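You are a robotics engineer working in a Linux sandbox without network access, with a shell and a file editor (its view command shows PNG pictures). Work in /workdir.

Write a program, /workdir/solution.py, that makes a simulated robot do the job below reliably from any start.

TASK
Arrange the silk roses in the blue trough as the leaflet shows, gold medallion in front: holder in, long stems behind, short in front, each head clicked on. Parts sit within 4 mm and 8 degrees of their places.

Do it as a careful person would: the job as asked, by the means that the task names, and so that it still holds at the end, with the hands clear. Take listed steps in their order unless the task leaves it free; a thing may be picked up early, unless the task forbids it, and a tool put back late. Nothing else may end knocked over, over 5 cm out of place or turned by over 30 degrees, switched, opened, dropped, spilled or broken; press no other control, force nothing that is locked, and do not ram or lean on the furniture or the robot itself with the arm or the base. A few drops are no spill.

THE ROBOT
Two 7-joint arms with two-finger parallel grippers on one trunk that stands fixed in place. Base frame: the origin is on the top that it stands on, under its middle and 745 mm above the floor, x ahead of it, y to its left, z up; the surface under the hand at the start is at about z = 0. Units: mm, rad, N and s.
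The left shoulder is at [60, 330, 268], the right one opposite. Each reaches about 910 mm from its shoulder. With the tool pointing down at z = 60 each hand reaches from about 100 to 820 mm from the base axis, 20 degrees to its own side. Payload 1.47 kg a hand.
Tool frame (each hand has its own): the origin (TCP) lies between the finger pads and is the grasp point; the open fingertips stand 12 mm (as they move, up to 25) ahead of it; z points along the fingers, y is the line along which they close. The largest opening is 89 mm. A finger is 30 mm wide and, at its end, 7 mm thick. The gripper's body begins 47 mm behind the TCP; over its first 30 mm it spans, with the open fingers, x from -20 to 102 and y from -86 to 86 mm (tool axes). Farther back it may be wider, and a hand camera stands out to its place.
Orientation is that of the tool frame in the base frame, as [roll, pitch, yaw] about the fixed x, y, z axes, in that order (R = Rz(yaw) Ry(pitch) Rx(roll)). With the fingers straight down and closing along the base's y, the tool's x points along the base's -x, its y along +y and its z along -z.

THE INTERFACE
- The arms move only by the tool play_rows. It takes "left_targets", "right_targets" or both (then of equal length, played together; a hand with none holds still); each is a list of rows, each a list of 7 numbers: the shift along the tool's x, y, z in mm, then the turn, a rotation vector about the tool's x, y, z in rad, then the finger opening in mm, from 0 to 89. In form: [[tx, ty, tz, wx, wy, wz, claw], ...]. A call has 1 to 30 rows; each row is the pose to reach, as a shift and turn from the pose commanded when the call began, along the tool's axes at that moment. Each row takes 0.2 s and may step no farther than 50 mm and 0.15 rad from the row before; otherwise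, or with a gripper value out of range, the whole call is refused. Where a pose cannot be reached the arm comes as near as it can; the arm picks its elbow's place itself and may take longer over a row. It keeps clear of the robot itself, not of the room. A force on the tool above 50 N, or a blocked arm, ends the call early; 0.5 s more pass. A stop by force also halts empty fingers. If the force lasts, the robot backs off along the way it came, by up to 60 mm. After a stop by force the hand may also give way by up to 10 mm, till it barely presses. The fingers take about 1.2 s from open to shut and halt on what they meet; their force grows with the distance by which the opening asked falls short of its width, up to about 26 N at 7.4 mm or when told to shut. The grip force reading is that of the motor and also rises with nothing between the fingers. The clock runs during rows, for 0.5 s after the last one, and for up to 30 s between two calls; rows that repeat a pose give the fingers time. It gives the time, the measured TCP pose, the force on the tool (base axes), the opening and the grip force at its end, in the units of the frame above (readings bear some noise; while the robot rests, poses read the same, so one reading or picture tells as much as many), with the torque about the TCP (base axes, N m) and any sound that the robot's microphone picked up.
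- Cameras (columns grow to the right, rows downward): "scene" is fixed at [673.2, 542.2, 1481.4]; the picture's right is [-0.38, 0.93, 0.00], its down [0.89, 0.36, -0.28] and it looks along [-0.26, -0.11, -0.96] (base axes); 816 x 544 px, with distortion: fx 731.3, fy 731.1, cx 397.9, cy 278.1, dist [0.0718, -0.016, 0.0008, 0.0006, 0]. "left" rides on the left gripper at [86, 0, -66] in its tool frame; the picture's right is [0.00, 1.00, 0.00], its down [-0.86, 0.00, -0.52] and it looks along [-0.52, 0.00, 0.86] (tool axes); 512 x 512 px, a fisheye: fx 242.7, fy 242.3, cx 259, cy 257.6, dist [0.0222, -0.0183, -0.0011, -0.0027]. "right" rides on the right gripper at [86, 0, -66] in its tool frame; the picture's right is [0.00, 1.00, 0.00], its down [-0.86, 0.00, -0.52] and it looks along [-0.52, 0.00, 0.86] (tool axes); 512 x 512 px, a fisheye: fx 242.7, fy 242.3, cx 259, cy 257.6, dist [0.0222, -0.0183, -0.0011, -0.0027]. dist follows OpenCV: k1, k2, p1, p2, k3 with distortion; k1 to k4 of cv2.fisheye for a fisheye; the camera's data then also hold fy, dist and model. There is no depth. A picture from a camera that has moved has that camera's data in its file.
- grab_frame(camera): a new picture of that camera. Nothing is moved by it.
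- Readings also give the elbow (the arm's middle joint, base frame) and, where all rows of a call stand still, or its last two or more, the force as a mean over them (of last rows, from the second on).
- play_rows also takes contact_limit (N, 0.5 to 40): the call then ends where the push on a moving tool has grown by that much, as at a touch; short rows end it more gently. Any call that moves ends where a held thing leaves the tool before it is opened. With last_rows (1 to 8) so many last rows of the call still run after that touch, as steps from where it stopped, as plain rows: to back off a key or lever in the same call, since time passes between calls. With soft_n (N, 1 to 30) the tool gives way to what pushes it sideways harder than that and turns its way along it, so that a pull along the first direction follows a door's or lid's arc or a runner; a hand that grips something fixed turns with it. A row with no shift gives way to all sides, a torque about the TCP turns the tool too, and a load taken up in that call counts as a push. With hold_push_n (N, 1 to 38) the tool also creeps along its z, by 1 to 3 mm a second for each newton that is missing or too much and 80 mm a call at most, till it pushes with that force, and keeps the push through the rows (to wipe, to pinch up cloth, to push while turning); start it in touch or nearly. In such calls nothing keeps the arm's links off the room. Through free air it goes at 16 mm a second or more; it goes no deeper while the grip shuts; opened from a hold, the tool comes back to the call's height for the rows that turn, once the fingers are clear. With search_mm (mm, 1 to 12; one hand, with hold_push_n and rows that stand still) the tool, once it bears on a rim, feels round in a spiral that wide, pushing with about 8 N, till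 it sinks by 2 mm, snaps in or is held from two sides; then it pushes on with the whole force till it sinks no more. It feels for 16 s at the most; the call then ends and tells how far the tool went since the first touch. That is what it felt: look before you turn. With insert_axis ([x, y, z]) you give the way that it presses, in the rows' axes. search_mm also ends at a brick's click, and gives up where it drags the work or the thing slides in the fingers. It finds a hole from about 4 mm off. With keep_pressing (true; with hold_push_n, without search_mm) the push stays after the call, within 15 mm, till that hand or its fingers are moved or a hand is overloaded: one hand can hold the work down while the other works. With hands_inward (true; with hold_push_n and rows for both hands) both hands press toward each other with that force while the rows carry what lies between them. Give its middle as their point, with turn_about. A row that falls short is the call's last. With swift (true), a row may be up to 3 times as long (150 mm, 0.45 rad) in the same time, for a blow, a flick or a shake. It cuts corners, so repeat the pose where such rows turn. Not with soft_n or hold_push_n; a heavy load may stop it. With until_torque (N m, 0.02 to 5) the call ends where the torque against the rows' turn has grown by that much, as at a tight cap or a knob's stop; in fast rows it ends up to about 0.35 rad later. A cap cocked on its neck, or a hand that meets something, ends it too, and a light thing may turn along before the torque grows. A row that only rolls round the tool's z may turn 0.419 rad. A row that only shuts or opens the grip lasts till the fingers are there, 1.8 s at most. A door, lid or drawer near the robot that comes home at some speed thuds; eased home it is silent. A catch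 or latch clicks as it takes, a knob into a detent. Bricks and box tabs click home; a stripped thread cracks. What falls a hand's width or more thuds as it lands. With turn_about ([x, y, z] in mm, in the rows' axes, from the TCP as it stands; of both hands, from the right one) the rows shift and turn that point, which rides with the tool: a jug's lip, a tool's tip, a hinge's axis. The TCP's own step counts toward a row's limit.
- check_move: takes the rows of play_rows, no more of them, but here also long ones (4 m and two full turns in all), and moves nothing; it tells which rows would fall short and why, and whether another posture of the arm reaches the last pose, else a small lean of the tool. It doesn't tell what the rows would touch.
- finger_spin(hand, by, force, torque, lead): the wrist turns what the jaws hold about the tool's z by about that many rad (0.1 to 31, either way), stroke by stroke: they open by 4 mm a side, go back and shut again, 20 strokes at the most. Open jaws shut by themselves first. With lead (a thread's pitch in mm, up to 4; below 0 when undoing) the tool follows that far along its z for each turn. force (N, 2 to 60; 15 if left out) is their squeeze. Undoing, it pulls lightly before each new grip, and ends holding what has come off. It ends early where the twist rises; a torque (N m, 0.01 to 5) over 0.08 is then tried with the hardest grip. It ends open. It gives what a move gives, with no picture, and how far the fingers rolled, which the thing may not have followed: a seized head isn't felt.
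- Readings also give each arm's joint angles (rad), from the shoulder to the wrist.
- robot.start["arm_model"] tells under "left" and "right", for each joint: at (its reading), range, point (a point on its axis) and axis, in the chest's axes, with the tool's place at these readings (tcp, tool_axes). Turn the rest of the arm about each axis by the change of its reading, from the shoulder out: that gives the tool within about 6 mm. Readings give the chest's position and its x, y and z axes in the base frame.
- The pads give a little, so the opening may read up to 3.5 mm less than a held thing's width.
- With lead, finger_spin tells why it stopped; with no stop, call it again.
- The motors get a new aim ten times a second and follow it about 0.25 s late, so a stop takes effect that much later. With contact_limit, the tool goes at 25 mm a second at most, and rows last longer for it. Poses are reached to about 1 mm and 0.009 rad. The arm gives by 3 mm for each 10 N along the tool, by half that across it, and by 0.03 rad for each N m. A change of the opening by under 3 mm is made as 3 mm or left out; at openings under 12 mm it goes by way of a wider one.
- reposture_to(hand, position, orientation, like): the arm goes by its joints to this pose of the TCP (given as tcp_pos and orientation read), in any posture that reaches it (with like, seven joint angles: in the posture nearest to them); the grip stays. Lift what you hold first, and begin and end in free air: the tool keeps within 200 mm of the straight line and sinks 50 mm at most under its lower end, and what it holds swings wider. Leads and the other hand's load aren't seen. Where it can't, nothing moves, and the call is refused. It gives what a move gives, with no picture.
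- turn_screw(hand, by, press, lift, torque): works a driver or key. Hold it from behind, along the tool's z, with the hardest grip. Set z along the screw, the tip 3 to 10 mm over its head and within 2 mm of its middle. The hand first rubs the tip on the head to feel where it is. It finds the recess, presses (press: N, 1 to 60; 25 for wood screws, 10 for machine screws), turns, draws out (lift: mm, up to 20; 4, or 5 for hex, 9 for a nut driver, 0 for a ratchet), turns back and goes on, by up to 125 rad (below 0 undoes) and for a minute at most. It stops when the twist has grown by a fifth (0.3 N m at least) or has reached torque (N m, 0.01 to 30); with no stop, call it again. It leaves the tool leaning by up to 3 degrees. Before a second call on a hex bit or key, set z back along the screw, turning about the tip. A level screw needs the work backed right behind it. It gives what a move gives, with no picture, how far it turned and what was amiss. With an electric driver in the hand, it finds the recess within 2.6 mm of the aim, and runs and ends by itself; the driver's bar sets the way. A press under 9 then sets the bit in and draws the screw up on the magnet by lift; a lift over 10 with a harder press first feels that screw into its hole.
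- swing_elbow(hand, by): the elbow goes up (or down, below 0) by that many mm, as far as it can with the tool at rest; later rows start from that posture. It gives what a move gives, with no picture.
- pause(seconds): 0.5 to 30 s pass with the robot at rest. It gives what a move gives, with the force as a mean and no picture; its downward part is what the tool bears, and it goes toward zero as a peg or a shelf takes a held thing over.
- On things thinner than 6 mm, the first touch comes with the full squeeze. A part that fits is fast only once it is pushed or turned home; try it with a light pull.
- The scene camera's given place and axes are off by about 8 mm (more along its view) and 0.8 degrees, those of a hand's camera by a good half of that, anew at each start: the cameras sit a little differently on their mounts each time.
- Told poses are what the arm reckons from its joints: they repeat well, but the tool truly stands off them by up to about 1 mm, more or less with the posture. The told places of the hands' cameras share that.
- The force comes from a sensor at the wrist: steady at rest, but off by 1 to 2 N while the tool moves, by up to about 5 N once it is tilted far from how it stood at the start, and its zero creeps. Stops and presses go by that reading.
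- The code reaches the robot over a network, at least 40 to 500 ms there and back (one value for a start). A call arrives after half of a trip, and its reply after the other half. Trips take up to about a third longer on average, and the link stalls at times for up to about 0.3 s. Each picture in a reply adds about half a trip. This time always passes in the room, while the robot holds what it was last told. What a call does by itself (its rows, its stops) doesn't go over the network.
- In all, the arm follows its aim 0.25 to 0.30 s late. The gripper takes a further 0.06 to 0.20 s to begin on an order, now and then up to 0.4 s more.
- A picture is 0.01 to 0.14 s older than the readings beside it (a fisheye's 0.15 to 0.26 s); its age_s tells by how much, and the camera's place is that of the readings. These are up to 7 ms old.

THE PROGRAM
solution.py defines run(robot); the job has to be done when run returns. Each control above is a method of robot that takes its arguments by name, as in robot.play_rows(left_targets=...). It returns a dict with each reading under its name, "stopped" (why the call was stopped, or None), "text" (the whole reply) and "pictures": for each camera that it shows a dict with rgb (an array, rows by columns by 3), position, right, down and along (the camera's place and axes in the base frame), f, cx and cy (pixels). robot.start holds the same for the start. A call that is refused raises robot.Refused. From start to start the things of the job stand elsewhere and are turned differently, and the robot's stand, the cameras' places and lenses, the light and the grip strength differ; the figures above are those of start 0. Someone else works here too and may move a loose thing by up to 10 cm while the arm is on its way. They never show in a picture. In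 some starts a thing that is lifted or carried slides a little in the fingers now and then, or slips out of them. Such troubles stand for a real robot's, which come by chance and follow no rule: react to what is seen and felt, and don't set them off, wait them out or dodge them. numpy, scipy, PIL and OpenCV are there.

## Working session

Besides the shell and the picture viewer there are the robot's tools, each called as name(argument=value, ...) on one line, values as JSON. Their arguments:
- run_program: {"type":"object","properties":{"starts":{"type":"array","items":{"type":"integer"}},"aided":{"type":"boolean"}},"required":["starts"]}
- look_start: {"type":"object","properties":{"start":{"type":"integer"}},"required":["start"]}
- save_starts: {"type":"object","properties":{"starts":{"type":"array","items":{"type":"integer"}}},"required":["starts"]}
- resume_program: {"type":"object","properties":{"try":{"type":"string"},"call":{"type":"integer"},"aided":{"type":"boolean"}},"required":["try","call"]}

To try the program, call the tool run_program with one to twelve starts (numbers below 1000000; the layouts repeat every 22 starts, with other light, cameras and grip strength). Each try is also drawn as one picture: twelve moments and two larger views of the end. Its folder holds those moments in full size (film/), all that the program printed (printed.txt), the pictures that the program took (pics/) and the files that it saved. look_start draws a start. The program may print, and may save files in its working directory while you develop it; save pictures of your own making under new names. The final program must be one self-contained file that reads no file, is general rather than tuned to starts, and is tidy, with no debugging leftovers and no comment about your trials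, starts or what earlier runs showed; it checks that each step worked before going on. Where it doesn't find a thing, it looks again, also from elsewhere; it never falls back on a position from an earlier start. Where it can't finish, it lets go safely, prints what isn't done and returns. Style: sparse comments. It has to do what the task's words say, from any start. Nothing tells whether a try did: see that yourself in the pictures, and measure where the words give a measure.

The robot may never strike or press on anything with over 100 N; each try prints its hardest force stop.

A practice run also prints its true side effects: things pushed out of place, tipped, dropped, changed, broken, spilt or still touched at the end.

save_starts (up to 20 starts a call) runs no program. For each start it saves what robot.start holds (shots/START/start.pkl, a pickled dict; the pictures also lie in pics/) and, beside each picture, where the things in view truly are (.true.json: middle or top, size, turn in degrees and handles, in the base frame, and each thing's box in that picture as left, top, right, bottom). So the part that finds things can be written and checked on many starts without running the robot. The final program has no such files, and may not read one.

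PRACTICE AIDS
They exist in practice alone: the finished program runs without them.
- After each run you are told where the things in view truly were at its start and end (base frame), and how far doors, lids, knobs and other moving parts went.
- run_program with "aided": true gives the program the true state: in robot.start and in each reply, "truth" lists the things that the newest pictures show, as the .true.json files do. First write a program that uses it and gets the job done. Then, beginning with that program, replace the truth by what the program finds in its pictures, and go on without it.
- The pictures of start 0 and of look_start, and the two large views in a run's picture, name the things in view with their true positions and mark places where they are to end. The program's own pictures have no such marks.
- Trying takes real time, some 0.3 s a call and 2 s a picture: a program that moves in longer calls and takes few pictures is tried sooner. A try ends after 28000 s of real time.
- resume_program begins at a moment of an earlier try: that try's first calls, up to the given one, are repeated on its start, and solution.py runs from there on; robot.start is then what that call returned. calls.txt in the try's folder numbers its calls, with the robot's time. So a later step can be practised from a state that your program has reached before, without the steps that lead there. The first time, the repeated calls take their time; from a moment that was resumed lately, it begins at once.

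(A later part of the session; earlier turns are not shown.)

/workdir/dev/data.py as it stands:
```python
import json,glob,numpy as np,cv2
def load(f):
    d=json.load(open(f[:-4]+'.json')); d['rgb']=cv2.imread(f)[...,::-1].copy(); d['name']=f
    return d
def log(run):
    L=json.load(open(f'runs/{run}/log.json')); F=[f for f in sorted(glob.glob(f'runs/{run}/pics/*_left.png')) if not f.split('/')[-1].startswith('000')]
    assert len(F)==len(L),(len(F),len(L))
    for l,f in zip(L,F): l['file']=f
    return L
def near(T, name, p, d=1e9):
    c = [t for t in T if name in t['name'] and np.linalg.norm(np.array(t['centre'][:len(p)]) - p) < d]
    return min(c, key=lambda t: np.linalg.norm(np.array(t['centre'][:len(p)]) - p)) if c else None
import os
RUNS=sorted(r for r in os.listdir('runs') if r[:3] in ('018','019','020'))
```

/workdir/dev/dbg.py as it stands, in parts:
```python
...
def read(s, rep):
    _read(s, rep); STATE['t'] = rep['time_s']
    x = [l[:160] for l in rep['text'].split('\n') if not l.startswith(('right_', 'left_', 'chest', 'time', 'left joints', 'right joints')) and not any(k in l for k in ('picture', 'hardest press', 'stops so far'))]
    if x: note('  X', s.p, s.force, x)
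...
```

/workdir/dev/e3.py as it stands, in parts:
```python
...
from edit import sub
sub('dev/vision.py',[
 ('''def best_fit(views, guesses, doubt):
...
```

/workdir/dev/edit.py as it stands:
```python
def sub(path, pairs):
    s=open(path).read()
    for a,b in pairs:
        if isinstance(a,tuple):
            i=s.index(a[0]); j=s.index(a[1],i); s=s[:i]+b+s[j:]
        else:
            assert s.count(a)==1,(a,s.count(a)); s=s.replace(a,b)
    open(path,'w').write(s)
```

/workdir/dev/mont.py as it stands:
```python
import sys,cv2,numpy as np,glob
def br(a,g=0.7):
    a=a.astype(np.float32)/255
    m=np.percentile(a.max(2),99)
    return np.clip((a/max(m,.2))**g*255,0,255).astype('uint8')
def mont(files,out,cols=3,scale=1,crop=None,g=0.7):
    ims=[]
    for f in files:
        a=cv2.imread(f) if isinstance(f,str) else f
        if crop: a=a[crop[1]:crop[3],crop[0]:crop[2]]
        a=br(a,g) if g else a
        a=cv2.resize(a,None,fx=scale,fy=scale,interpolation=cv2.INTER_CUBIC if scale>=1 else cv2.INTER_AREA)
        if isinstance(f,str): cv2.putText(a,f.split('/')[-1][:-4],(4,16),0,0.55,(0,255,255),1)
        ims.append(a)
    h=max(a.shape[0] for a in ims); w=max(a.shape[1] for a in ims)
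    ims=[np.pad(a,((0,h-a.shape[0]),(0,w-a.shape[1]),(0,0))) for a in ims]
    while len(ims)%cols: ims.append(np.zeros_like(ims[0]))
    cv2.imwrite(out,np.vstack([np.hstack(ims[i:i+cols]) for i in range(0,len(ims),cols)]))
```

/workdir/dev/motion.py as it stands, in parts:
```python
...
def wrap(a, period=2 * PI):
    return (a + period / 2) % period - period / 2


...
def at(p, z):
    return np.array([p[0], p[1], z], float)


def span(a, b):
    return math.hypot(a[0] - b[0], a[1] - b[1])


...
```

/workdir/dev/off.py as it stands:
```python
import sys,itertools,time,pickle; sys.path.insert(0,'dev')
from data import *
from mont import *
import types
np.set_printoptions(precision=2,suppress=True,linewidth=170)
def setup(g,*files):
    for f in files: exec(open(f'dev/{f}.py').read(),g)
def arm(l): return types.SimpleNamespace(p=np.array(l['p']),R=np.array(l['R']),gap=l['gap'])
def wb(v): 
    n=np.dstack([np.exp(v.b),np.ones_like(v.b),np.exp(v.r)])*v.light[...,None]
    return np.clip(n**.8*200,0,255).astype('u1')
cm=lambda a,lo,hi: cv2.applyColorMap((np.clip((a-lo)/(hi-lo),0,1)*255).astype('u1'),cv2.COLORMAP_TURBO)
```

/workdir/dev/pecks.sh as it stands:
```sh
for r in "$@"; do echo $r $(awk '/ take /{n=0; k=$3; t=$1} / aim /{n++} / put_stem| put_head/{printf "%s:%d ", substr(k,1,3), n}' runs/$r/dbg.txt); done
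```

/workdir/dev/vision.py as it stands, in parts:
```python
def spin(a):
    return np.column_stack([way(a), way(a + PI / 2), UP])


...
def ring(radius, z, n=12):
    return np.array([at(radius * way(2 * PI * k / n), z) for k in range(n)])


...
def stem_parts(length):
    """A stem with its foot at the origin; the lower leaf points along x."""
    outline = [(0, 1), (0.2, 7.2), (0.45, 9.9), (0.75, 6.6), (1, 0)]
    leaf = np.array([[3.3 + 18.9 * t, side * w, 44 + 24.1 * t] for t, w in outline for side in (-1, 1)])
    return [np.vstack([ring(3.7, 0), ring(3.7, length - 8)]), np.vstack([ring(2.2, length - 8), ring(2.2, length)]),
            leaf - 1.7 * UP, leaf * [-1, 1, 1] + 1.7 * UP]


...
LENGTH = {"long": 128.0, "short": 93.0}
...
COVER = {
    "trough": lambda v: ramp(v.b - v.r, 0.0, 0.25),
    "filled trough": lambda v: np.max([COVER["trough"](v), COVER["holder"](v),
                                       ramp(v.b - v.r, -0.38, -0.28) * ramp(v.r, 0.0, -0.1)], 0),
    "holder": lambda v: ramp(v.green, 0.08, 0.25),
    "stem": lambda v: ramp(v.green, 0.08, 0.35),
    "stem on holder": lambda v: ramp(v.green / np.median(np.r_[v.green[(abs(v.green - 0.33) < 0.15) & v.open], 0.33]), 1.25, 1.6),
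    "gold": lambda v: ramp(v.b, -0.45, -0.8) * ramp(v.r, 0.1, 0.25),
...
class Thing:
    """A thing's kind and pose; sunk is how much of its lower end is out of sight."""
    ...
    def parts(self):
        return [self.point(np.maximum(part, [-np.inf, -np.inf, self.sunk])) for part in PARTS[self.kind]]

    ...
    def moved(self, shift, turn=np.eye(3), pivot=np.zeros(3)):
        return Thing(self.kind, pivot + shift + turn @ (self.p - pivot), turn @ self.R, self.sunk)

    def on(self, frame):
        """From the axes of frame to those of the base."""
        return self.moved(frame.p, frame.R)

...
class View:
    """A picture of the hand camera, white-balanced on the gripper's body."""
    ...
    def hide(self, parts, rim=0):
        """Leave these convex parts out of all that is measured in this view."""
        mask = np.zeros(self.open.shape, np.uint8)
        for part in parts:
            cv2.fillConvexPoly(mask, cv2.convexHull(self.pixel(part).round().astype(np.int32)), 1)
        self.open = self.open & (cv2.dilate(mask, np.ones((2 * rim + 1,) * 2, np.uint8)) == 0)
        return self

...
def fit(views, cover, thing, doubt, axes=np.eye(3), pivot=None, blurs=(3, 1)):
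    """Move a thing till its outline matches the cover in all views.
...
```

run_program(starts=[120,124,126,146,148,121], aided=true)

```text
start 120: the program ran to its end; ended at 717 s after 453 calls; force stops 0; side effects: none; picture: runs/027_start120/film.png
truly, at the start (base frame, mm): blue flower trough middle [257.0, 328.0, 47.0], turned -75.0 degrees; green stem holder middle [421.0, 311.0, 43.0], turned 92.0 degrees; long rose stem middle [262.0, -25.0, 73.0], turned -178.0 degrees; long rose stem middle [260.0, 50.0, 73.0], turned -178.0 degrees; long rose stem middle [257.0, 125.0, 73.0], turned -178.0 degrees; short rose stem middle [392.0, -20.0, 56.0], turned -178.0 degrees; short rose stem middle [390.0, 55.0, 56.0], turned -178.0 degrees; short rose stem middle [387.0, 130.0, 56.0], turned -178.0 degrees; white silk rose middle [372.0, 566.0, 42.0], turned 92.0 degrees; red silk rose middle [255.0, 480.0, 42.0], turned 92.0 degrees; white silk rose middle [249.0, 644.0, 42.0], turned 92.0 degrees; pink silk rose middle [374.0, 484.0, 42.0], turned 92.0 degrees; yellow silk rose middle [369.0, 648.0, 42.0], turned 92.0 degrees; pink silk rose middle [252.0, 562.0, 42.0], turned 92.0 degrees; rose leaflet middle [24.0, 654.0, 133.0], turned 90.0 degrees; brown work board middle [321.0, 307.0, 16.0], turned 92.0 degrees
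truly, at the end (base frame, mm): blue flower trough middle [257.0, 328.0, 47.0], turned -75.0 degrees; green stem holder middle [256.0, 327.0, 70.0], turned 105.0 degrees; long rose stem middle [267.0, 398.0, 108.0], turned -75.0 degrees; long rose stem middle [300.0, 271.0, 108.0], turned -74.0 degrees; long rose stem middle [284.0, 334.0, 108.0], turned -76.0 degrees; short rose stem middle [246.0, 255.0, 91.0], turned -76.0 degrees; short rose stem middle [230.0, 320.0, 91.0], turned -75.0 degrees; short rose stem middle [212.0, 383.0, 91.0], turned -75.0 degrees; white silk rose middle [267.0, 398.0, 185.0], turned -73.0 degrees; red silk rose middle [284.0, 334.0, 185.0], turned -74.0 degrees; white silk rose middle [300.0, 271.0, 185.0], turned -73.0 degrees; pink silk rose middle [212.0, 383.0, 150.0], turned -74.0 degrees; yellow silk rose middle [230.0, 320.0, 150.0], turned -73.0 degrees; pink silk rose middle [246.0, 255.0, 150.0], turned -73.0 degrees; brown work board middle [321.0, 307.0, 16.0], turned 92.0 degrees

start 124: the program ran to its end; ended at 2353 s after 1674 calls; force stops 0; side effects: none; picture: runs/027_start124/film.png
truly, at the start (base frame, mm): blue flower trough middle [311.0, 327.0, 47.0], turned 91.0 degrees; green stem holder middle [456.0, 330.0, 43.0], turned 91.0 degrees; long rose stem middle [281.0, -20.0, 22.0], turned 55.0 degrees; long rose stem middle [291.0, 72.0, 73.0], turned -179.0 degrees; long rose stem middle [289.0, 147.0, 73.0], turned -179.0 degrees; short rose stem middle [422.0, 0.0, 56.0], turned -179.0 degrees; short rose stem middle [421.0, 74.0, 56.0], turned -179.0 degrees; short rose stem middle [419.0, 149.0, 56.0], turned -179.0 degrees; white silk rose middle [411.0, 586.0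, 42.0], turned 91.0 degrees; red silk rose middle [292.0, 502.0, 42.0], turned 91.0 degrees; white silk rose middle [289.0, 666.0, 42.0], turned 91.0 degrees; pink silk rose middle [412.0, 504.0, 42.0], turned 91.0 degrees; yellow silk rose middle [409.0, 668.0, 42.0], turned 91.0 degrees; pink silk rose middle [291.0, 584.0, 42.0], turned 91.0 degrees; brown work board middle [356.0, 328.0, 16.0], turned 91.0 degrees
truly, at the end (base frame, mm): blue flower trough middle [311.0, 327.0, 47.0], turned 91.0 degrees; green stem holder middle [309.0, 329.0, 70.0], turned 91.0 degrees; long rose stem middle [281.0, 263.0, 108.0], turned -91.0 degrees; long rose stem middle [279.0, 394.0, 108.0], turned 91.0 degrees; long rose stem middle [280.0, 328.0, 108.0], turned 91.0 degrees; short rose stem middle [339.0, 264.0, 91.0], turned 91.0 degrees; short rose stem middle [334.0, 396.0, 91.0], turned 91.0 degrees; short rose stem middle [336.0, 330.0, 91.0], turned 91.0 degrees; white silk rose middle [281.0, 263.0, 185.0], turned 92.0 degrees; red silk rose middle [280.0, 328.0, 185.0], turned 92.0 degrees; white silk rose middle [279.0, 394.0, 185.0], turned 93.0 degrees; pink silk rose middle [339.0, 264.0, 150.0], turned 92.0 degrees; yellow silk rose middle [336.0, 330.0, 150.0], turned 92.0 degrees; pink silk rose middle [332.0, 395.0, 150.0], turned 92.0 degrees; brown work board middle [356.0, 328.0, 16.0], turned 91.0 degrees
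long stem: the stem doesn't go into its hole
long stem: the stem doesn't go into its hole
long stem: the stem doesn't go into its hole

start 126: the program ran to its end; ended at 2287 s after 1345 calls; force stops 0; side effects: none; picture: runs/027_start126/film.png
truly, at the start (base frame, mm): blue flower trough middle [299.0, 312.0, 47.0], turned 90.0 degrees; green stem holder middle [444.0, 312.0, 43.0], turned 90.0 degrees; long rose stem middle [276.0, -18.0, 73.0], turned -180.0 degrees; long rose stem middle [276.0, 57.0, 73.0], turned -180.0 degrees; long rose stem middle [275.0, 132.0, 73.0], turned -180.0 degrees; short rose stem middle [471.0, -80.0, 11.0], turned 58.0 degrees; short rose stem middle [406.0, 57.0, 56.0], turned -180.0 degrees; short rose stem middle [405.0, 132.0, 56.0], turned -180.0 degrees; white silk rose middle [403.0, 569.0, 42.0], turned 90.0 degrees; red silk rose middle [284.0, 487.0, 42.0], turned 90.0 degrees; white silk rose middle [283.0, 651.0, 42.0], turned 90.0 degrees; pink silk rose middle [404.0, 487.0, 42.0], turned 90.0 degrees; yellow silk rose middle [403.0, 651.0, 42.0], turned 90.0 degrees; pink silk rose middle [283.0, 569.0, 42.0], turned 90.0 degrees; brown work board middle [344.0, 312.0, 16.0], turned 90.0 degrees; rose leaflet middle [22.0, 658.0, 133.0], turned 97.0 degrees
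truly, at the end (base frame, mm): blue flower trough middle [300.0, 312.0, 47.0], turned 90.0 degrees; green stem holder middle [298.0, 312.0, 70.0], turned 90.0 degrees; long rose stem middle [270.0, 246.0, 108.0], turned 91.0 degrees; long rose stem middle [269.0, 379.0, 108.0], turned 91.0 degrees; long rose stem middle [270.0, 313.0, 108.0], turned 89.0 degrees; short rose stem middle [325.0, 247.0, 91.0], turned -92.0 degrees; short rose stem middle [325.0, 378.0, 91.0], turned 90.0 degrees; short rose stem middle [325.0, 313.0, 91.0], turned 90.0 degrees; white silk rose middle [270.0, 246.0, 185.0], turned 91.0 degrees; red silk rose middle [270.0, 313.0, 185.0], turned 91.0 degrees; white silk rose middle [269.0, 378.0, 185.0], turned 91.0 degrees; pink silk rose middle [325.0, 247.0, 150.0], turned 91.0 degrees; yellow silk rose middle [325.0, 313.0, 150.0], turned 91.0 degrees; pink silk rose middle [325.0, 378.0, 150.0], turned 90.0 degrees; brown work board middle [345.0, 312.0, 16.0], turned 90.0 degrees
short stem: the stem doesn't go into its hole
short stem: the stem doesn't go into its hole
short stem: it slipped out of the fingers (short)

start 146: the program ran to its end; ended at 936 s after 554 calls; force stops 0; side effects: none; picture: runs/027_start146/film.png
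truly, at the start (base frame, mm): blue flower trough middle [311.0, 327.0, 47.0], turned 91.0 degrees; green stem holder middle [456.0, 330.0, 43.0], turned 91.0 degrees; long rose stem middle [281.0, -21.0, 22.0], turned 55.0 degrees; long rose stem middle [291.0, 72.0, 73.0], turned -179.0 degrees; long rose stem middle [289.0, 147.0, 73.0], turned -179.0 degrees; short rose stem middle [422.0, -1.0, 56.0], turned -179.0 degrees; short rose stem middle [421.0, 74.0, 56.0], turned -179.0 degrees; short rose stem middle [419.0, 149.0, 56.0], turned -179.0 degrees; white silk rose middle [411.0, 586.0, 42.0], turned 91.0 degrees; red silk rose middle [292.0, 502.0, 42.0], turned 91.0 degrees; white silk rose middle [289.0, 666.0, 42.0], turned 91.0 degrees; pink silk rose middle [412.0, 504.0, 42.0], turned 91.0 degrees; yellow silk rose middle [409.0, 668.0, 42.0], turned 91.0 degrees; pink silk rose middle [291.0, 584.0, 42.0], turned 91.0 degrees; brown work board middle [356.0, 328.0, 16.0], turned 91.0 degrees
truly, at the end (base frame, mm): blue flower trough middle [311.0, 327.0, 47.0], turned 91.0 degrees; green stem holder middle [312.0, 327.0, 70.0], turned 91.0 degrees; long rose stem middle [285.0, 261.0, 108.0], turned -91.0 degrees; long rose stem middle [283.0, 392.0, 108.0], turned 90.0 degrees; long rose stem middle [284.0, 326.0, 108.0], turned 90.0 degrees; short rose stem middle [342.0, 260.0, 91.0], turned 90.0 degrees; short rose stem middle [341.0, 326.0, 91.0], turned 90.0 degrees; white silk rose middle [285.0, 261.0, 185.0], turned 92.0 degrees; red silk rose middle [284.0, 326.0, 185.0], turned 91.0 degrees; white silk rose middle [281.0, 391.0, 185.0], turned 93.0 degrees; pink silk rose middle [344.0, 258.0, 150.0], turned 91.0 degrees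; yellow silk rose middle [343.0, 324.0, 150.0], turned 91.0 degrees; pink silk rose middle [343.0, 390.0, 150.0], turned 92.0 degrees; brown work board middle [356.0, 328.0, 16.0], turned 91.0 degrees

start 148: the program ran to its end; ended at 1637 s after 1195 calls; force stops 0; side effects: rose stem3 on the floor; picture: runs/027_start148/film.png
truly, at the start (base frame, mm): blue flower trough middle [300.0, 312.0, 47.0], turned 90.0 degrees; green stem holder middle [445.0, 312.0, 43.0], turned 90.0 degrees; long rose stem middle [276.0, -19.0, 73.0], turned -180.0 degrees; long rose stem middle [276.0, 56.0, 73.0], turned -180.0 degrees; long rose stem middle [275.0, 131.0, 73.0], turned -180.0 degrees; short rose stem middle [471.0, -80.0, 11.0], turned 58.0 degrees; short rose stem middle [406.0, 57.0, 56.0], turned -180.0 degrees; short rose stem middle [405.0, 132.0, 56.0], turned -180.0 degrees; white silk rose middle [404.0, 569.0, 42.0], turned 90.0 degrees; red silk rose middle [284.0, 486.0, 42.0], turned 90.0 degrees; white silk rose middle [283.0, 650.0, 42.0], turned 90.0 degrees; pink silk rose middle [404.0, 487.0, 42.0], turned 90.0 degrees; yellow silk rose middle [403.0, 651.0, 42.0], turned 90.0 degrees; pink silk rose middle [284.0, 568.0, 42.0], turned 90.0 degrees; brown work board middle [345.0, 312.0, 16.0], turned 90.0 degrees
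truly, at the end (base frame, mm): blue flower trough middle [300.0, 311.0, 47.0], turned 90.0 degrees; green stem holder middle [301.0, 312.0, 70.0], turned 90.0 degrees; long rose stem middle [271.0, 247.0, 108.0], turned 91.0 degrees; long rose stem middle [274.0, 378.0, 108.0], turned 91.0 degrees; long rose stem middle [273.0, 313.0, 108.0], turned 91.0 degrees; short rose stem middle [370.0, 406.0, -736.0], turned 145.0 degrees; short rose stem middle [329.0, 378.0, 91.0], turned 90.0 degrees; short rose stem middle [328.0, 312.0, 91.0], turned 90.0 degrees; white silk rose middle [271.0, 247.0, 185.0], turned 90.0 degrees; red silk rose middle [273.0, 313.0, 185.0], turned 90.0 degrees; white silk rose middle [274.0, 378.0, 185.0], turned 90.0 degrees; pink silk rose middle [329.0, 378.0, 150.0], turned 90.0 degrees; yellow silk rose middle [328.0, 311.0, 150.0], turned 99.0 degrees; pink silk rose middle [284.0, 568.0, 42.0], turned 90.0 degrees; brown work board middle [345.0, 312.0, 16.0], turned 90.0 degrees
short stem: the stem doesn't go into its hole
short stem: the stem doesn't go into its hole
letting go: the arm met something on its way
letting go: it slipped out of the fingers (short)
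short stem: none is seen
short stem: none is seen
not done: short stem
not done: pink head

start 121: the program ran to its end; ended at 723 s after 424 calls; force stops 0; side effects: none; picture: runs/027_start121/film.png
truly, at the start (base frame, mm): blue flower trough middle [263.0, 199.0, 47.0], turned -61.0 degrees; green stem holder middle [418.0, 238.0, 43.0], turned 91.0 degrees; long rose stem middle [254.0, -95.0, 73.0], turned -179.0 degrees; long rose stem middle [253.0, -20.0, 73.0], turned -179.0 degrees; long rose stem middle [252.0, 55.0, 73.0], turned -179.0 degrees; short rose stem middle [384.0, -92.0, 56.0], turned -179.0 degrees; short rose stem middle [383.0, -17.0, 56.0], turned -179.0 degrees; short rose stem middle [382.0, 58.0, 56.0], turned -179.0 degrees; white silk rose middle [373.0, 495.0, 42.0], turned 91.0 degrees; red silk rose middle [255.0, 410.0, 42.0], turned 91.0 degrees; white silk rose middle [252.0, 574.0, 42.0], turned 91.0 degrees; pink silk rose middle [375.0, 413.0, 42.0], turned 91.0 degrees; yellow silk rose middle [372.0, 577.0, 42.0], turned 91.0 degrees; pink silk rose middle [253.0, 492.0, 42.0], turned 91.0 degrees; brown work board middle [318.0, 237.0, 16.0], turned 91.0 degrees
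truly, at the end (base frame, mm): blue flower trough middle [263.0, 199.0, 47.0], turned -61.0 degrees; green stem holder middle [263.0, 200.0, 70.0], turned 119.0 degrees; long rose stem middle [255.0, 272.0, 108.0], turned -62.0 degrees; long rose stem middle [320.0, 157.0, 108.0], turned -63.0 degrees; long rose stem middle [287.0, 214.0, 108.0], turned -61.0 degrees; short rose stem middle [271.0, 130.0, 91.0], turned -61.0 degrees; short rose stem middle [239.0, 188.0, 91.0], turned -60.0 degrees; white silk rose middle [255.0, 272.0, 185.0], turned -60.0 degrees; red silk rose middle [287.0, 213.0, 185.0], turned -53.0 degrees; white silk rose middle [320.0, 157.0, 185.0], turned -61.0 degrees; pink silk rose middle [207.0, 244.0, 150.0], turned 120.0 degrees; yellow silk rose middle [239.0, 188.0, 150.0], turned 120.0 degrees; pink silk rose middle [271.0, 130.0, 150.0], turned 120.0 degrees; brown work board middle [318.0, 237.0, 16.0], turned 91.0 degrees
```

```bash
cd /workdir && sh dev/pecks.sh $(ls runs | grep ^027); for r in 027_start124 027_start126 027_start148 027_start146; do echo $r; grep -A7 "fit stand_up" runs/$r/dbg.txt | tr -s ' ' | sed 's/\["stopped in row \([0-9]*\) (left hand): the force on the tool.*/STOP \1/' | cut -c1-140 | head -8; grep "fit stand_up" runs/$r/dbg.txt | tr -s ' ' | cut -c1-140 | tail -n +2; grep -B3 "peck True" runs/$r/dbg.txt | grep aim | tr -s ' ' | tr '\n' ';'; echo; done
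```

```text
027_start120 lon:2 lon:2 lon:3 sho:1 sho:1 sho:1 pin:1 yel:1 pin:1 whi:1 red:1 whi:1
027_start121 lon:1 lon:2 lon:2 sho:1 sho:1 sho:1 pin:1 yel:1 pin:1 whi:1 red:2 whi:1
027_start124 lon:1 lon:4 sho:1 sho:1 sho:2 pin:1 yel:1 pin:5 whi:1 red:3 whi:1
027_start126 lon:5 lon:2 lon:4 sho:1 sho:1 pin:4 yel:1 pin:1 whi:1 red:1 whi:2
027_start146 lon:2 lon:1 sho:1 sho:1 sho:1 pin:1 yel:1 pin:1 whi:1 red:3 whi:18
027_start148 lon:2 lon:1 lon:2 sho:1 sho:1 yel:1 pin:5 whi:1 red:7 whi:7
027_start124
 334.6 fit stand_up long [457.34 331.03 146.99] d [-0.89 2.84 -3.7 ] dyaw 0.9 share 0.80 err [-0.72 3.14 -6.05] yaw 1.6 tilt 1.9/1
 349.2 aim [285.62 259.71 87.24]
 352.6 X [285.8 233.3 175.6] [0.8 0.8 1.3] STOP 2
 356.6 aim [285.34 259.49 82.29]
 358.0 X [285.8 236.3 175.7] [0.3 1.5 1.1] STOP 4
 362.0 aim [285.06 258.12 81.91]
 363.2 X [285.7 235.5 175.6] [0.7 0.9 1.1] STOP 3
 367.3 aim [285.39 260.4 82.47]
 838.9 fit stand_up long [455.88 332.49 146.55] d [-0.94 3.13 -3.32] dyaw 1.4 share 0.79 err [-0.78 2.06 -6.45] yaw 1.0 tilt 0.6/0
1328.8 fit stand_up long [456.38 332.64 145.46] d [-0.64 3.94 -4.32] dyaw 1.1 share 0.81 err [-0.69 3.52 -7.56] yaw 1.6 tilt 1.7/0
1824.5 fit stand_up long [456.63 331.83 148.1 ] d [-1.14 2.66 -2.19] dyaw 1.2 share 0.81 err [-0.45 1.86 -4.91] yaw 1.2 tilt 0.9/0
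 146.7 aim [283.31 324.83 86.16]; 204.6 aim [279.87 393.19 83.2 ];1893.0 aim [281.8 261.23 82.88];1962.2 aim [338.55 329.24 86.77];2004.6 aim [337.73 395.54 87.36];2049.9 aim [340.06 263.17 82.91];
027_start126
 572.7 fit stand_up short [443.69 316.85 149.03] d [-2.39 5.17 -1.66] dyaw 0.5 share 0.52 err [-1.42 1.09 -2.5 ] yaw 2.9 tilt 2.2/1
 586.7 aim [326.61 246.21 86.23]
 589.2 X [328.8 230.4 171.1] [-0.9 -2.3 1.6] STOP 8
 594.1 aim [327.54 246.42 82.6 ]
 595.8 X [329.3 231.2 171.1] [-1.1 -2.5 1.3] STOP 4
 600.7 aim [326.91 246.01 83.09]
 602.3 X [329.2 229.9 170.8] [-1. -1.9 1.3] STOP 4
 607.2 aim [327.44 246.52 82.4 ]
1152.4 fit stand_up short [442.84 317.79 152.08] d [-2.24 4.94 2.22] dyaw 0.7 share 0.53 err [-1.87 0.05 0.5 ] yaw 2.3 tilt 3.4/0
1886.3 fit stand_up short [442.35 317.96 146.66] d [-2.23 4.71 -3.28] dyaw 0.3 share 0.48 err [-2.47 0.79 -4.89] yaw 1.5 tilt 2.7/0
 202.3 aim [270.46 311.83 82.07]; 270.3 aim [270.32 377.8 83.19]; 339.2 aim [270.23 245.23 82.6 ]; 387.5 aim [326.68 311.16 87.24]; 435.1 aim [326. 376.93 87.64];1923.5 aim [326.7 245.77 81.39];
027_start148
 490.6 fit stand_up short [444.11 315.62 152.2 ] d [-1.61 2.48 2.67] dyaw -0.2 share 0.60 err [-1.96 0.16 0.68] yaw 0.4 tilt 1.8/1
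 503.2 aim [327.56 245.17 86.42]
 505.1 X [330.1 231.3 170.5] [ 1.5 -0.1 -0.2] STOP 6
 509.1 aim [327.26 245.32 82.8 ]
 510.5 X [330.2 231.2 170.6] [ 1.3 -0.2 -0.4] STOP 4
 514.5 aim [326.36 243.81 81.99]
 515.9 X [329.1 230. 170.4] [ 1.2 0.1 -0.8] STOP 3
 519.0 aim [326.79 245.63 82.79]
 984.6 fit stand_up short [441.22 316.7 150.66] d [-3.06 3.92 1.54] dyaw 1.8 share 0.56 err [-3. 0.68 -0.89] yaw 2.3 tilt 2.7/1
 183.9 aim [271.05 311.91 81.96]; 226.0 aim [271.92 377.45 87.49]; 275.6 aim [269.71 247. 82.02]; 317.6 aim [326.37 313.27 86.95]; 360.6 aim [326.83 378.69 87.11];
027_start146
 347.2 fit stand_up long [454.63 333.34 148.88] d [-1.05 2.34 -0.86] dyaw 0.6 share 0.81 err [-1.39 1.3 -3.12] yaw 0.9 tilt 0.0/0
 363.4 aim [282.93 260.95 86.98]
 365.9 X [284.4 237.1 174.9] [ 0.3 -0.2 -0.6] STOP 8
 370.5 aim [283.01 261.15 82.04]
 374.7 X [285. 239.4 142.4] [ 0.2 -0.4 0.7] STOP 8
 376.3 peck True
 392.9 stand_up 
 394.1 look 47 check_stem<plant [284.5 175.1 224.7] 1.59 23.6
 164.7 aim [281.23 326.22 82.8 ]; 209.8 aim [279.63 389.96 86.76]; 370.5 aim [283.01 261.15 82.04]; 444.8 aim [337.67 329.09 86.27]; 491.2 aim [334.86 395.75 87.07]; 538.0 aim [338.93 263.49 87.97];
```

```bash
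cd /workdir && cat > dev/pk3.py <<'E'
import sys,re,json,numpy as np
np.set_printoptions(precision=1,suppress=True,linewidth=200)
nums=lambda s:[np.array(x.split(),float) for x in re.findall(r'\[([-0-9. e]+)\]',s)]
run=sys.argv[1]; t0,t1=map(float,sys.argv[2:4]); out=[]
for ln in open(f'runs/{run}/dbg.txt'):
    try: t=float(ln.split()[0])
    except: continue
    if t0<t<t1 and '  X ' in ln: out.append(nums(ln)[0])
out=np.array(out); print(len(out)); print(' '.join('%.1f,%.1f,%.1f|'%tuple(o-out[1]) for o in out))
L=json.load(open(f'runs/{run}/log.json'))
for l in L:
    if t0-20<l['t']<t1+60: print(l['t'],l['tag'],np.array(l['p']),l['held'] and np.array(l['held'][1]),[(t['centre'],t['yaw'],t['tilt']) for t in l['truth'] if 'holder' in t['name'] or ('stem' in t['name'] and t['centre'][2]>120)])
E
python dev/pk3.py 027_start124 345 660; python dev/pk3.py 027_start148 500 800
```

```text
61
0.0,-3.0,-0.1| 0.0,0.0,0.0| -0.1,-0.8,-0.1| -0.2,0.6,-0.3| -0.1,-0.5,0.0| 1.7,-0.4,0.0| -0.8,0.4,-0.3| 1.4,-0.2,0.2| -0.9,-1.3,0.0| 0.3,-1.2,0.1| -0.8,1.1,-0.2| 0.9,1.7,-0.3| -1.1,-0.6,-0.2| 1.2,-0.1,0.0| 0.0,-1.8,0.0| -0.1,1.1,0.0| -1.8,-1.3,0.0| 1.7,0.1,-0.1| -1.3,0.8,-0.1| 1.7,0.6,0.0| -0.8,-2.4,0.1| 1.3,-2.3,-0.1| -1.0,1.8,0.0| 0.8,1.9,-0.2| -1.3,-1.6,0.1| 1.6,-2.2,-0.2| -1.0,1.4,-0.2| 1.9,2.3,-0.3| -1.6,-0.2,-0.3| -2.0,0.5,-0.2| 2.0,-1.4,-0.2| 2.0,0.2,-0.2| 0.9,-2.5,-0.2| 0.7,2.6,-0.2| -1.8,-1.1,-0.1| 1.9,-1.4,-0.6| -2.1,0.9,-0.3| 2.7,2.1,-0.4| -1.6,-2.5,-0.3| 1.6,-2.6,-0.1| -1.9,2.8,-0.5| 2.0,2.4,-0.5| -0.8,-3.2,-0.3| 1.0,-2.9,-0.3| 0.1,3.1,-0.7| 0.1,3.5,-0.3| -2.3,-2.3,-0.7| 1.7,-2.4,-0.6| -3.6,2.1,-0.5| 2.2,1.9,-0.6| -2.5,-0.2,-0.7| 2.8,0.6,-0.5| -3.7,-0.9,-0.6| -3.8,0.5,-0.7| 3.2,-0.8,-0.8| 3.6,1.1,-1.0| -0.4,-4.5,-1.0| -0.1,4.5,-0.8| -2.9,-1.5,-1.0| 3.2,-1.8,-1.0| -3.4,2.1,-1.0|
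334.6 stand_up<g [457.8 308.5 252.5] [-92.6  -0.   46.7] [([309.0, 328.0, 70.0], 91.0, 0), ([458.0, 330.0, 217.0], 179.0, 1)]
704.2 survey<take_stock [360.5 638.9 275.1] None [([309.0, 328.0, 70.0], 91.0, 0)]
706.9 survey<take_stock [359.7 504.1 274.7] None [([309.0, 328.0, 70.0], 91.0, 0)]
711.0 survey<take_stock [360.  367.7 274.8] None [([309.0, 328.0, 70.0], 91.0, 0)]
712.9 survey<take_stock [359.9 232.  275. ] None [([309.0, 328.0, 70.0], 91.0, 0)]
716.3 survey<take_stock [359.7  96.7 275.6] None [([309.0, 328.0, 70.0], 91.0, 0)]
718.2 survey<take_stock [360.2 -39.5 274.3] None [([309.0, 328.0, 70.0], 91.0, 0)]
59
-0.1,0.1,-0.1| 0.0,0.0,0.0| -1.1,-1.2,-0.2| -0.8,0.7,-0.2| -1.8,-0.9,-0.2| 0.1,-0.1,0.0| -1.6,0.4,-0.3| 0.2,0.3,-0.2| -1.2,-1.4,-0.1| 0.7,-1.2,-0.1| -0.9,1.2,-0.2| 0.2,1.4,0.0| -2.6,0.0,-0.2| 1.7,0.4,-0.1| -1.1,-2.1,-0.1| -0.7,1.8,-0.1| -1.9,-1.6,-0.3| 0.7,-1.1,-0.1| -2.5,1.1,-0.2| 1.4,1.0,-0.3| -1.2,-2.8,-0.2| 0.3,-2.7,-0.2| -2.3,1.6,-0.4| 0.1,2.1,-0.4| -2.2,-2.2,-0.3| 0.8,-1.8,-0.3| -2.9,1.2,-0.3| 1.7,1.5,-0.3| -3.1,-0.4,-0.2| -3.1,-0.7,-0.5| 1.0,-1.0,-0.3| 1.6,0.3,-0.5| -1.3,-3.0,-0.5| -2.0,2.6,-0.4| -2.6,-1.5,-0.3| 2.0,-1.3,-0.4| -2.8,0.6,-0.5| 1.1,1.3,-0.7| -1.8,-3.9,-0.6| 0.3,-2.9,-0.6| -2.3,2.4,-0.4| 0.3,2.0,-0.7| -1.5,-3.5,-0.7| 1.2,-3.8,-0.8| -1.3,2.6,-0.7| -0.7,3.4,-0.9| -3.2,-2.5,-0.7| 1.7,-2.8,-1.0| -3.2,1.0,-0.9| 1.0,1.5,-1.1| -4.1,-0.4,-1.2| 1.9,-0.1,-1.0| -3.9,-1.7,-1.0| -4.0,0.9,-1.2| 2.4,-0.8,-1.4| 2.4,0.3,-1.5| -0.3,-4.5,-1.7| -1.1,2.9,-1.5| -3.2,-1.8,-1.8|
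490.6 stand_up<g [446.6 298.8 243.2] [-77.2  -0.   54.9] [([299.0, 313.0, 70.0], 89.0, 0), ([446.0, 314.0, 198.0], -175.0, 1)]
847.7 survey<take_stock [358.9 641.9 275.6] None [([299.0, 313.0, 70.0], 90.0, 0)]
849.8 survey<take_stock [359.8 503.7 275. ] None [([299.0, 313.0, 70.0], 90.0, 0)]
853.9 survey<take_stock [360.3 367.9 275.2] None [([299.0, 313.0, 70.0], 90.0, 0)]
855.8 survey<take_stock [359.9 232.2 274.8] None [([299.0, 313.0, 70.0], 90.0, 0)]
859.2 survey<take_stock [360.   95.4 275.1] None [([299.0, 313.0, 70.0], 90.0, 0)]
```

```bash
cd /workdir && cat > dev/hold.py <<'E'
import sys,json,numpy as np
for run in sys.argv[1:]:
    L=json.load(open(f'runs/{run}/log.json')); last=None; out=[]
    for l in L:
        h=[t for t in l['truth'] if 'holder' in t['name']]; tr=[t for t in l['truth'] if 'trough' in t['name']]
        if h and tr and h[0]['centre'][2]==70:
            d=np.array(h[0]['centre'][:2])-tr[0]['centre'][:2]
            if last is None or np.abs(d-last).max()>0.5: out.append('%s%d:%d,%d'%(l['tag'][:5],len(l['placed']),*d)); last=d
    print(run,*out)
E
python dev/hold.py $(ls runs | grep "^02[57]")
```

```text
025_start110 seate0:-1,1 check1:-1,0 check2:-2,-1 crown6:-3,0 crown8:-2,1 crown9:-3,1 crown10:-3,0
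025_start112 seate0:0,0 check4:-1,1 check5:-1,2 crown8:-1,1
025_start119 seate0:1,0 check1:1,-1 check2:0,-1 check3:0,0 check4:0,-1 check5:-1,0 check6:0,-1 crown6:-1,0 crown7:0,1 crown9:1,1
025_start120
025_start124 seate0:0,-1 check1:1,-1 check3:1,0 check4:1,-1 check5:1,0 crown6:2,0
025_start126 seate0:1,1 seate0:0,0 check1:-1,0 check4:-1,1
025_start127 seate0:0,1 seate0:0,0 check2:-1,0 check3:-1,-1 check4:-1,0 check5:-2,-1 crown9:-1,-1
025_start128 seate0:1,-1 check1:0,-1 check2:-2,-1 check3:-1,-1 check6:-1,0 crown6:-2,1 crown7:-2,0 crown10:1,0
027_start120 seate0:1,0 seate0:-1,0 check2:0,-1 check3:0,0 check4:-1,1 check5:0,0 crown6:-1,0 crown7:-1,-1
027_start121 seate0:1,0 check1:0,1 check4:-1,1 crown11:0,1
027_start124 seate0:-1,0 check2:-2,1 check3:-1,2 check4:-2,2 check5:-1,2 check6:-2,2 crown6:-1,2 crown7:-2,2 track10:-1,2 crown10:-2,2
027_start126 seate0:0,-1 check2:-2,-1 check4:-2,-2 surve5:-1,-2 check6:0,-1 crown6:-2,0
027_start146 seate0:-1,0 check1:-2,-1 check2:-2,1 pick_2:-2,0 check3:-2,1 check4:-1,2 check6:-2,2 crown11:1,0
027_start148 seate0:0,-2 seate0:1,-2 seate0:-1,0 check2:-1,1 check4:-1,0 check5:-1,1 surve5:0,0 crown5:-2,1 crown6:-2,2 crown8:-1,2 crown9:1,1
```

```bash
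cd /workdir && cat > dev/final.py <<'E'
import sys,json,numpy as np
for run in sys.argv[1:]:
    try: T=json.load(open(f'runs/{run}/log.json'))[-1]['truth']
    except Exception as e: print(run,e); continue
    tr=[t for t in T if 'trough' in t['name']][0]; a=np.radians(tr['yaw']); R=np.array([[np.cos(a),np.sin(a)],[-np.sin(a),np.cos(a)]])
    loc=lambda t:R@(np.array(t['centre'][:2])-tr['centre'][:2]); out=[]; 
    h=[t for t in T if 'holder' in t['name']][0]; out.append('holder %.1f'%np.linalg.norm(loc(h)))
    for key in ('rose stem','silk'):
        e=[]
        for x in (-66,0,66):
            for y in (28,-28):
                c=[t for t in T if key in t['name'] and np.linalg.norm(loc(t)-[x,y])<15]
                if not c: e.append('--'); continue
                t=c[0]; z={('rose stem',28):108,('rose stem',-28):91,('silk',28):185,('silk',-28):150}[key,y]
                col={(0,28):'red',(0,-28):'yellow'}.get((x,y),'white' if y>0 else 'pink') if key=='silk' else ('long' if y>0 else 'short')
                dy=(t['yaw']-tr['yaw']+90)%180-90
                e.append('%.1f'%np.linalg.norm(loc(t)-[x,y])+('/t%d'%t['tilt'] if t['tilt'] else '')+('/y%d'%dy if abs(dy)>4 else '')+('/Z%d'%(t['centre'][2]-z) if abs(t['centre'][2]-z)>1 else '')+('' if col in t['name'] else '/WRONG'))
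        out.append(' '.join(e))
    print(run,' | '.join(out))
E
python dev/final.py $(ls runs | grep "^02[457]")
```

```text
024_start28 holder 2.8 | 1.5/y6 2.1 2.6 2.6 2.1/y11 3.0 | -- 2.1 -- 2.6 -- 3.0
024_start36 holder 2.2 | 1.9/y6 2.8 2.7/y6 2.7 0.5/t2 2.7 | 1.9 2.8/y13 -- 2.7 2.2/t2 2.7
024_start37 holder 2.2 | 2.0 3.0 2.0 1.6 0.5/t2 1.7 | 2.0 3.0 2.0 1.6 2.2/t2 1.7
024_start38 holder 2.2 | 2.2/y7 2.8 2.2 1.4 3.2 3.6 | 2.2 2.8 2.2 1.4 3.2 3.6
025_start110 holder 3.0 | 2.5 3.4 3.5 3.5 2.6 2.6 | 2.5 3.4 3.5 3.5 2.6 2.6
025_start112 holder 1.4 | 3.2 1.9 1.8 1.1 1.3 0.5 | 3.2 1.9 1.8 1.1 1.9 0.5
025_start119 holder 1.4 | 2.0 1.5 1.1 1.8 0.8 0.8 | 2.0 1.5 1.1 1.8 1.6 0.8
025_start120 holder 164.9 | -- -- -- -- -- -- | -- -- -- -- -- --
025_start124 holder 2.0 | -- 1.9 2.1 3.0 2.2 2.2 | -- 1.9 2.1 3.0 2.2 2.2
025_start126 holder 1.4 | 2.8 1.4 2.8 2.2 2.2 1.0 | 2.8 1.4 2.8 2.2 2.2 1.0
025_start127 holder 1.4 | 2.0 2.0 1.4 2.2 2.5 2.5 | 2.0/y-10 2.0 1.4 2.2 1.3 2.5/y-14
025_start128 holder 1.0 | 2.0 2.2 2.2 1.0 0.0 1.0 | 2.0 2.2 2.2 1.0 0.0 1.0
027_start120 holder 1.4 | 1.0 1.7 1.2 0.8 1.2 2.3 | 1.0 1.7 1.2 0.8 1.2 2.3
027_start121 holder 1.0 | 1.8 1.0 1.5 2.6 2.2 2.4 | 1.8 1.0 0.6/y8 2.6 2.2 2.4
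027_start124 holder 2.8 | 4.0 2.8 3.4 3.9 3.2 4.6/t2 | 4.0 2.8 3.4 3.9 3.2 6.0/t2
027_start126 holder 2.0 | 2.0 3.2 2.2 3.2 3.2 3.0 | 2.0 3.2 2.2 3.2 3.0 3.0
027_start146 holder 1.0 | 1.0 2.4/t3 1.1 2.5/t3 1.3/t1 2.6/t3 | 1.0 5.2/t3 1.1 5.3/t3 1.7/t1 6.2/t3
027_start148 holder 1.4 | 2.2 -- 2.2 1.0 2.2 1.4 | 2.2 -- 2.2 0.0/y9 2.2 1.4
```

```bash
cd /workdir && python - <<'E'
import sys; sys.path.insert(0,'dev')
from edit import sub
sub('dev/vision.py',[('np.vstack([ring(3.7, 0), ring(3.7, length - 8)])','np.vstack([ring(2.6, 0), ring(3.8, 5), ring(3.8, length - 8)])')])
E
cat > dev/w13.py <<'E'
from off import *
setup(globals(),'motion','vision')
def things(l): return [Thing(k,p,np.array(R),36 if k in LENGTH else -np.inf) for k,p,R in l['placed']]
E={}
for run in sys.argv[1:]:
    out=[]
    for l in log(run):
        if l['tag'].startswith('track') and l['held'] and l['held'][0] not in ('long','short','holder'):
            v=View(load(l['file']),arm(l),np.array(l['mount'])); a=Thing('x',l['p'],np.array(l['R'])); T=things(l)
            s=min((t for t in T if t.kind in LENGTH),key=lambda t:span(t.p,a.p))
            v.hide([p for t in T+[Thing(l['held'][0],l['held'][1],np.array(l['held'][2])).on(a)] if t is not s for p in t.parts()],2)
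            tr=near(l['truth'],'rose stem',s.p[:2]); 
            f=fit([v],'stem on holder',s,(2,2,0,0,0,0),blurs=(2,1))
            e0=(s.p-tr['centre'])@a.R; e=(f.p-tr['centre'])@a.R
            E.setdefault(s.kind,[]).append(np.r_[e0[:2],e[:2],f.share]); 
for k,e in E.items(): e=np.array(e); print(k,len(e),'mean',e.mean(0),'std',e.std(0),'max',np.abs(e).max(0),'minshare',e[:,4].min())
E
python dev/w13.py $(ls runs | grep "^02[57]")
```

```text
short 40 mean [-0.44  0.32  1.22 -0.4   0.84] std [0.87 1.1  5.88 3.4  0.32] max [ 2.26  2.53 35.28 17.54  0.99] minshare 0.0
long 39 mean [-1.    0.61  0.17  0.41  0.75] std [1.46 1.06 1.15 0.86 0.33] max [4.74 2.72 2.58 2.41 0.96] minshare 0.0
```

```bash
cd /workdir && cat > dev/w14.py <<'E'
from off import *
setup(globals(),'motion','vision')
def things(l): return [Thing(k,p,np.array(R),36 if k in LENGTH else -np.inf) for k,p,R in l['placed']]
E={}; ims=[]
for run in sys.argv[1:]:
    for l in log(run):
        if l['tag'].startswith('track') and l['held'] and l['held'][0] not in ('holder',):
            v=View(load(l['file']),arm(l),np.array(l['mount'])); a=Thing('x',l['p'],np.array(l['R'])); T=things(l)
            v.hide([p for t in T+[Thing(l['held'][0],l['held'][1],np.array(l['held'][2])).on(a)] for p in t.parts()],3)
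            tr=near(l['truth'],'trough',a.p[:2]); h=near(l['truth'],'holder',a.p[:2])
            s=Thing('holder',at(tr['centre'],80),spin(np.radians(tr['yaw'])),-1)
            f=fit([v],'holder',s,(3,3,0,0,0,.03),blurs=(2,1))
            e=(f.p-h['centre'])@a.R
            E.setdefault(l['held'][0] in LENGTH,[]).append(np.r_[e[:2],wrap(np.degrees(f.yaw)-h['yaw'],180),f.share])
            if np.abs(e[:2]).max()>1.6 and len(ims)<4:
                im=cm(COVER['holder'](v),0,1); im[~v.open]//=3; im=np.vstack([wb(v)[60:380,110:400],im[60:380,110:400]]); ims.append(im); print(run,l['t'],e)
for k,e in E.items(): e=np.array(e); print(k,len(e),'mean',e.mean(0),'std',e.std(0),'max',np.abs(e).max(0),'minshare',e[:,3].min())
if ims: cv2.imwrite('v/a.png',np.hstack(ims))
E
python dev/w14.py $(ls runs | grep "^02[57]")
```

```text
025_start110 137.0 [ -0.01  -2.63 -10.  ]
025_start110 190.2 [ 1.1  -1.65 -9.99]
025_start110 236.8 [  2.68   0.29 -10.  ]
025_start110 332.9 [ 2.03 -0.39 -9.99]
True 76 mean [ 0.54  0.68 -0.05  0.94] std [1.17 1.19 0.48 0.17] max [4.44 2.93 3.29 0.99] minshare 0.0
False 79 mean [ 0.23  0.36 -0.24  0.98] std [2.15 2.86 1.27 0.02] max [10.45 22.5  10.91  0.99] minshare 0.7903110980987549
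```

View /workdir/v/a.png

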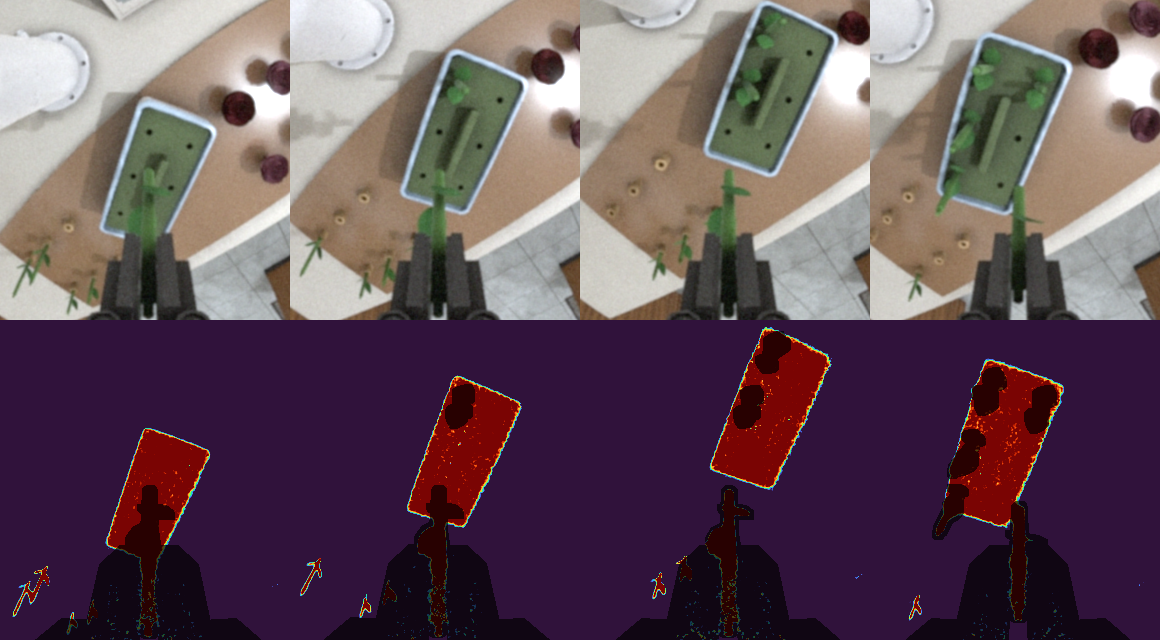

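```bash
cd /workdir && cat > dev/w15.py <<'E'
from off import *
setup(globals(),'motion','vision')
def things(l): return [Thing(k,p,np.array(R),36 if k in LENGTH else -np.inf) for k,p,R in l['placed']]
E={}; rng=np.random.default_rng(0)
for run in sys.argv[1:]:
    for l in log(run):
        if l['tag'].startswith('check_stem'):
            v=View(load(l['file']),arm(l),np.array(l['mount'])); a=Thing('x',l['p'],np.array(l['R'])); T=things(l)
            s=min((t for t in T if t.kind in LENGTH),key=lambda t:span(t.p,v.p))
            v.hide([p for t in T if t is not s for p in t.parts()],2)
            tr=near(l['truth'],'rose stem',s.p[:2]); 
            f=fit([v],'stem on holder',s.moved(at(rng.uniform(-3,3,2),0)),(2,2,0,0,0,0.3))
            e0=(s.p-tr['centre'])@a.R; e=(f.p-tr['centre'])@a.R
            E.setdefault(s.kind,[]).append(np.r_[e0[:2],e[:2],wrap(np.degrees(f.yaw)-tr['yaw'],180),f.share]); 
for k,e in E.items(): e=np.array(e); print(k,len(e),'mean',e.mean(0),'std',e.std(0),'max',np.abs(e).max(0),'minshare',e[:,5].min())
E
python dev/w15.py $(ls runs | grep "^02[57]")
```

```text
long 50 mean [-0.19  0.23 -0.9  -0.16 -0.48  0.89] std [1.41 0.88 4.23 2.32 5.48 0.2 ] max [ 3.38  2.15 19.95 14.28 31.52  1.  ] minshare 0.0
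short 31 mean [ 0.17  0.28 -0.51 -0.05 -1.03  0.99] std [0.8  0.86 0.91 0.98 0.82 0.01] max [1.93 1.98 2.61 2.7  3.32 1.  ] minshare 0.940886914730072
```

```bash
cd /workdir && python - <<'E'
s=open('dev/w15.py').read()
s=s.replace("            E.setdefault","            if f.share<0.85 or np.abs(e[:2]).max()>2: print(run,l['t'],s.kind,e0,e,f.share,np.degrees(s.yaw),tr['yaw']); ims.append(np.vstack([wb(v)[50:200,180:330],cm(COVER['stem on holder'](v),0,1)[50:200,180:330]]))\n            E.setdefault").replace("E={};","E={}; ims=[];")
s+="cv2.imwrite('v/a.png',cv2.resize(np.hstack(ims[:6]),None,fx=1.5,fy=1.5))\n"
open('dev/w15.py','w').write(s)
E
python dev/w15.py $(ls runs | grep "^02[57]")
```

```text
025_start110 351.3 short [-0.42 -1.12 47.  ] [-0.06 -2.7  47.  ] 0.9989211 123.02453543633332 122.0
025_start119 170.1 long [-1.09  0.51 63.99] [-2.2   0.8  63.99] 0.99392897 86.5947068353826 87.0
025_start119 397.6 short [-0.29  0.89 47.  ] [-2.61  0.14 46.99] 0.99496305 86.5947068353826 87.0
025_start124 161.8 long [ 0.59  0.88 64.  ] [-2.41 -0.56 64.01] 0.99117136 91.0688890784975 90.0
025_start124 808.9 short [ 0.65  0.04 47.  ] [-2.14 -0.12 47.  ] 0.9931256 91.0688890784975 91.0
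027_start120 175.7 long [-0.32  1.71 63.99] [ 0.01  2.48 63.99] 0.97934294 -75.20897380491728 -76.0
027_start124 156.0 long [-3.19  1.   63.99] [-17.69   2.2   63.93] 0.79243076 90.93194383205024 91.0
027_start124 1929.6 long [ 0.72  1.78 63.99] [ 0.13  0.35 64.  ] 0.0 90.60370649904894 91.0
027_start126 224.3 long [ 0.23  1.2  64.  ] [-19.95 -14.28  63.99] 0.76710653 104.3982285562287 89.0
027_start126 279.4 long [ 0.3  1.2 64. ] [-2.04  2.83 63.99] 0.0 87.74668249401387 89.0
027_start126 1965.8 long [ 0.21 -0.23 64.  ] [ 1.23  0.16 64.  ] 0.82768136 87.74668249401387 89.0
027_start148 191.9 long [-0.78  0.33 64.  ] [12.3   3.3  64.06] 0.48010904 90.06200870555932 91.0
027_start148 234.6 long [-2.65 -0.31 63.99] [-4.43 -3.06 63.98] 0.85898155 90.04022330707356 91.0
long 50 mean [-0.19  0.23 -0.9  -0.16 -0.48  0.89] std [1.41 0.88 4.23 2.32 5.48 0.2 ] max [ 3.38  2.15 19.95 14.28 31.52  1.  ] minshare 0.0
short 31 mean [ 0.17  0.28 -0.51 -0.05 -1.03  0.99] std [0.8  0.86 0.91 0.98 0.82 0.01] max [1.93 1.98 2.61 2.7  3.32 1.  ] minshare 0.940886914730072
```

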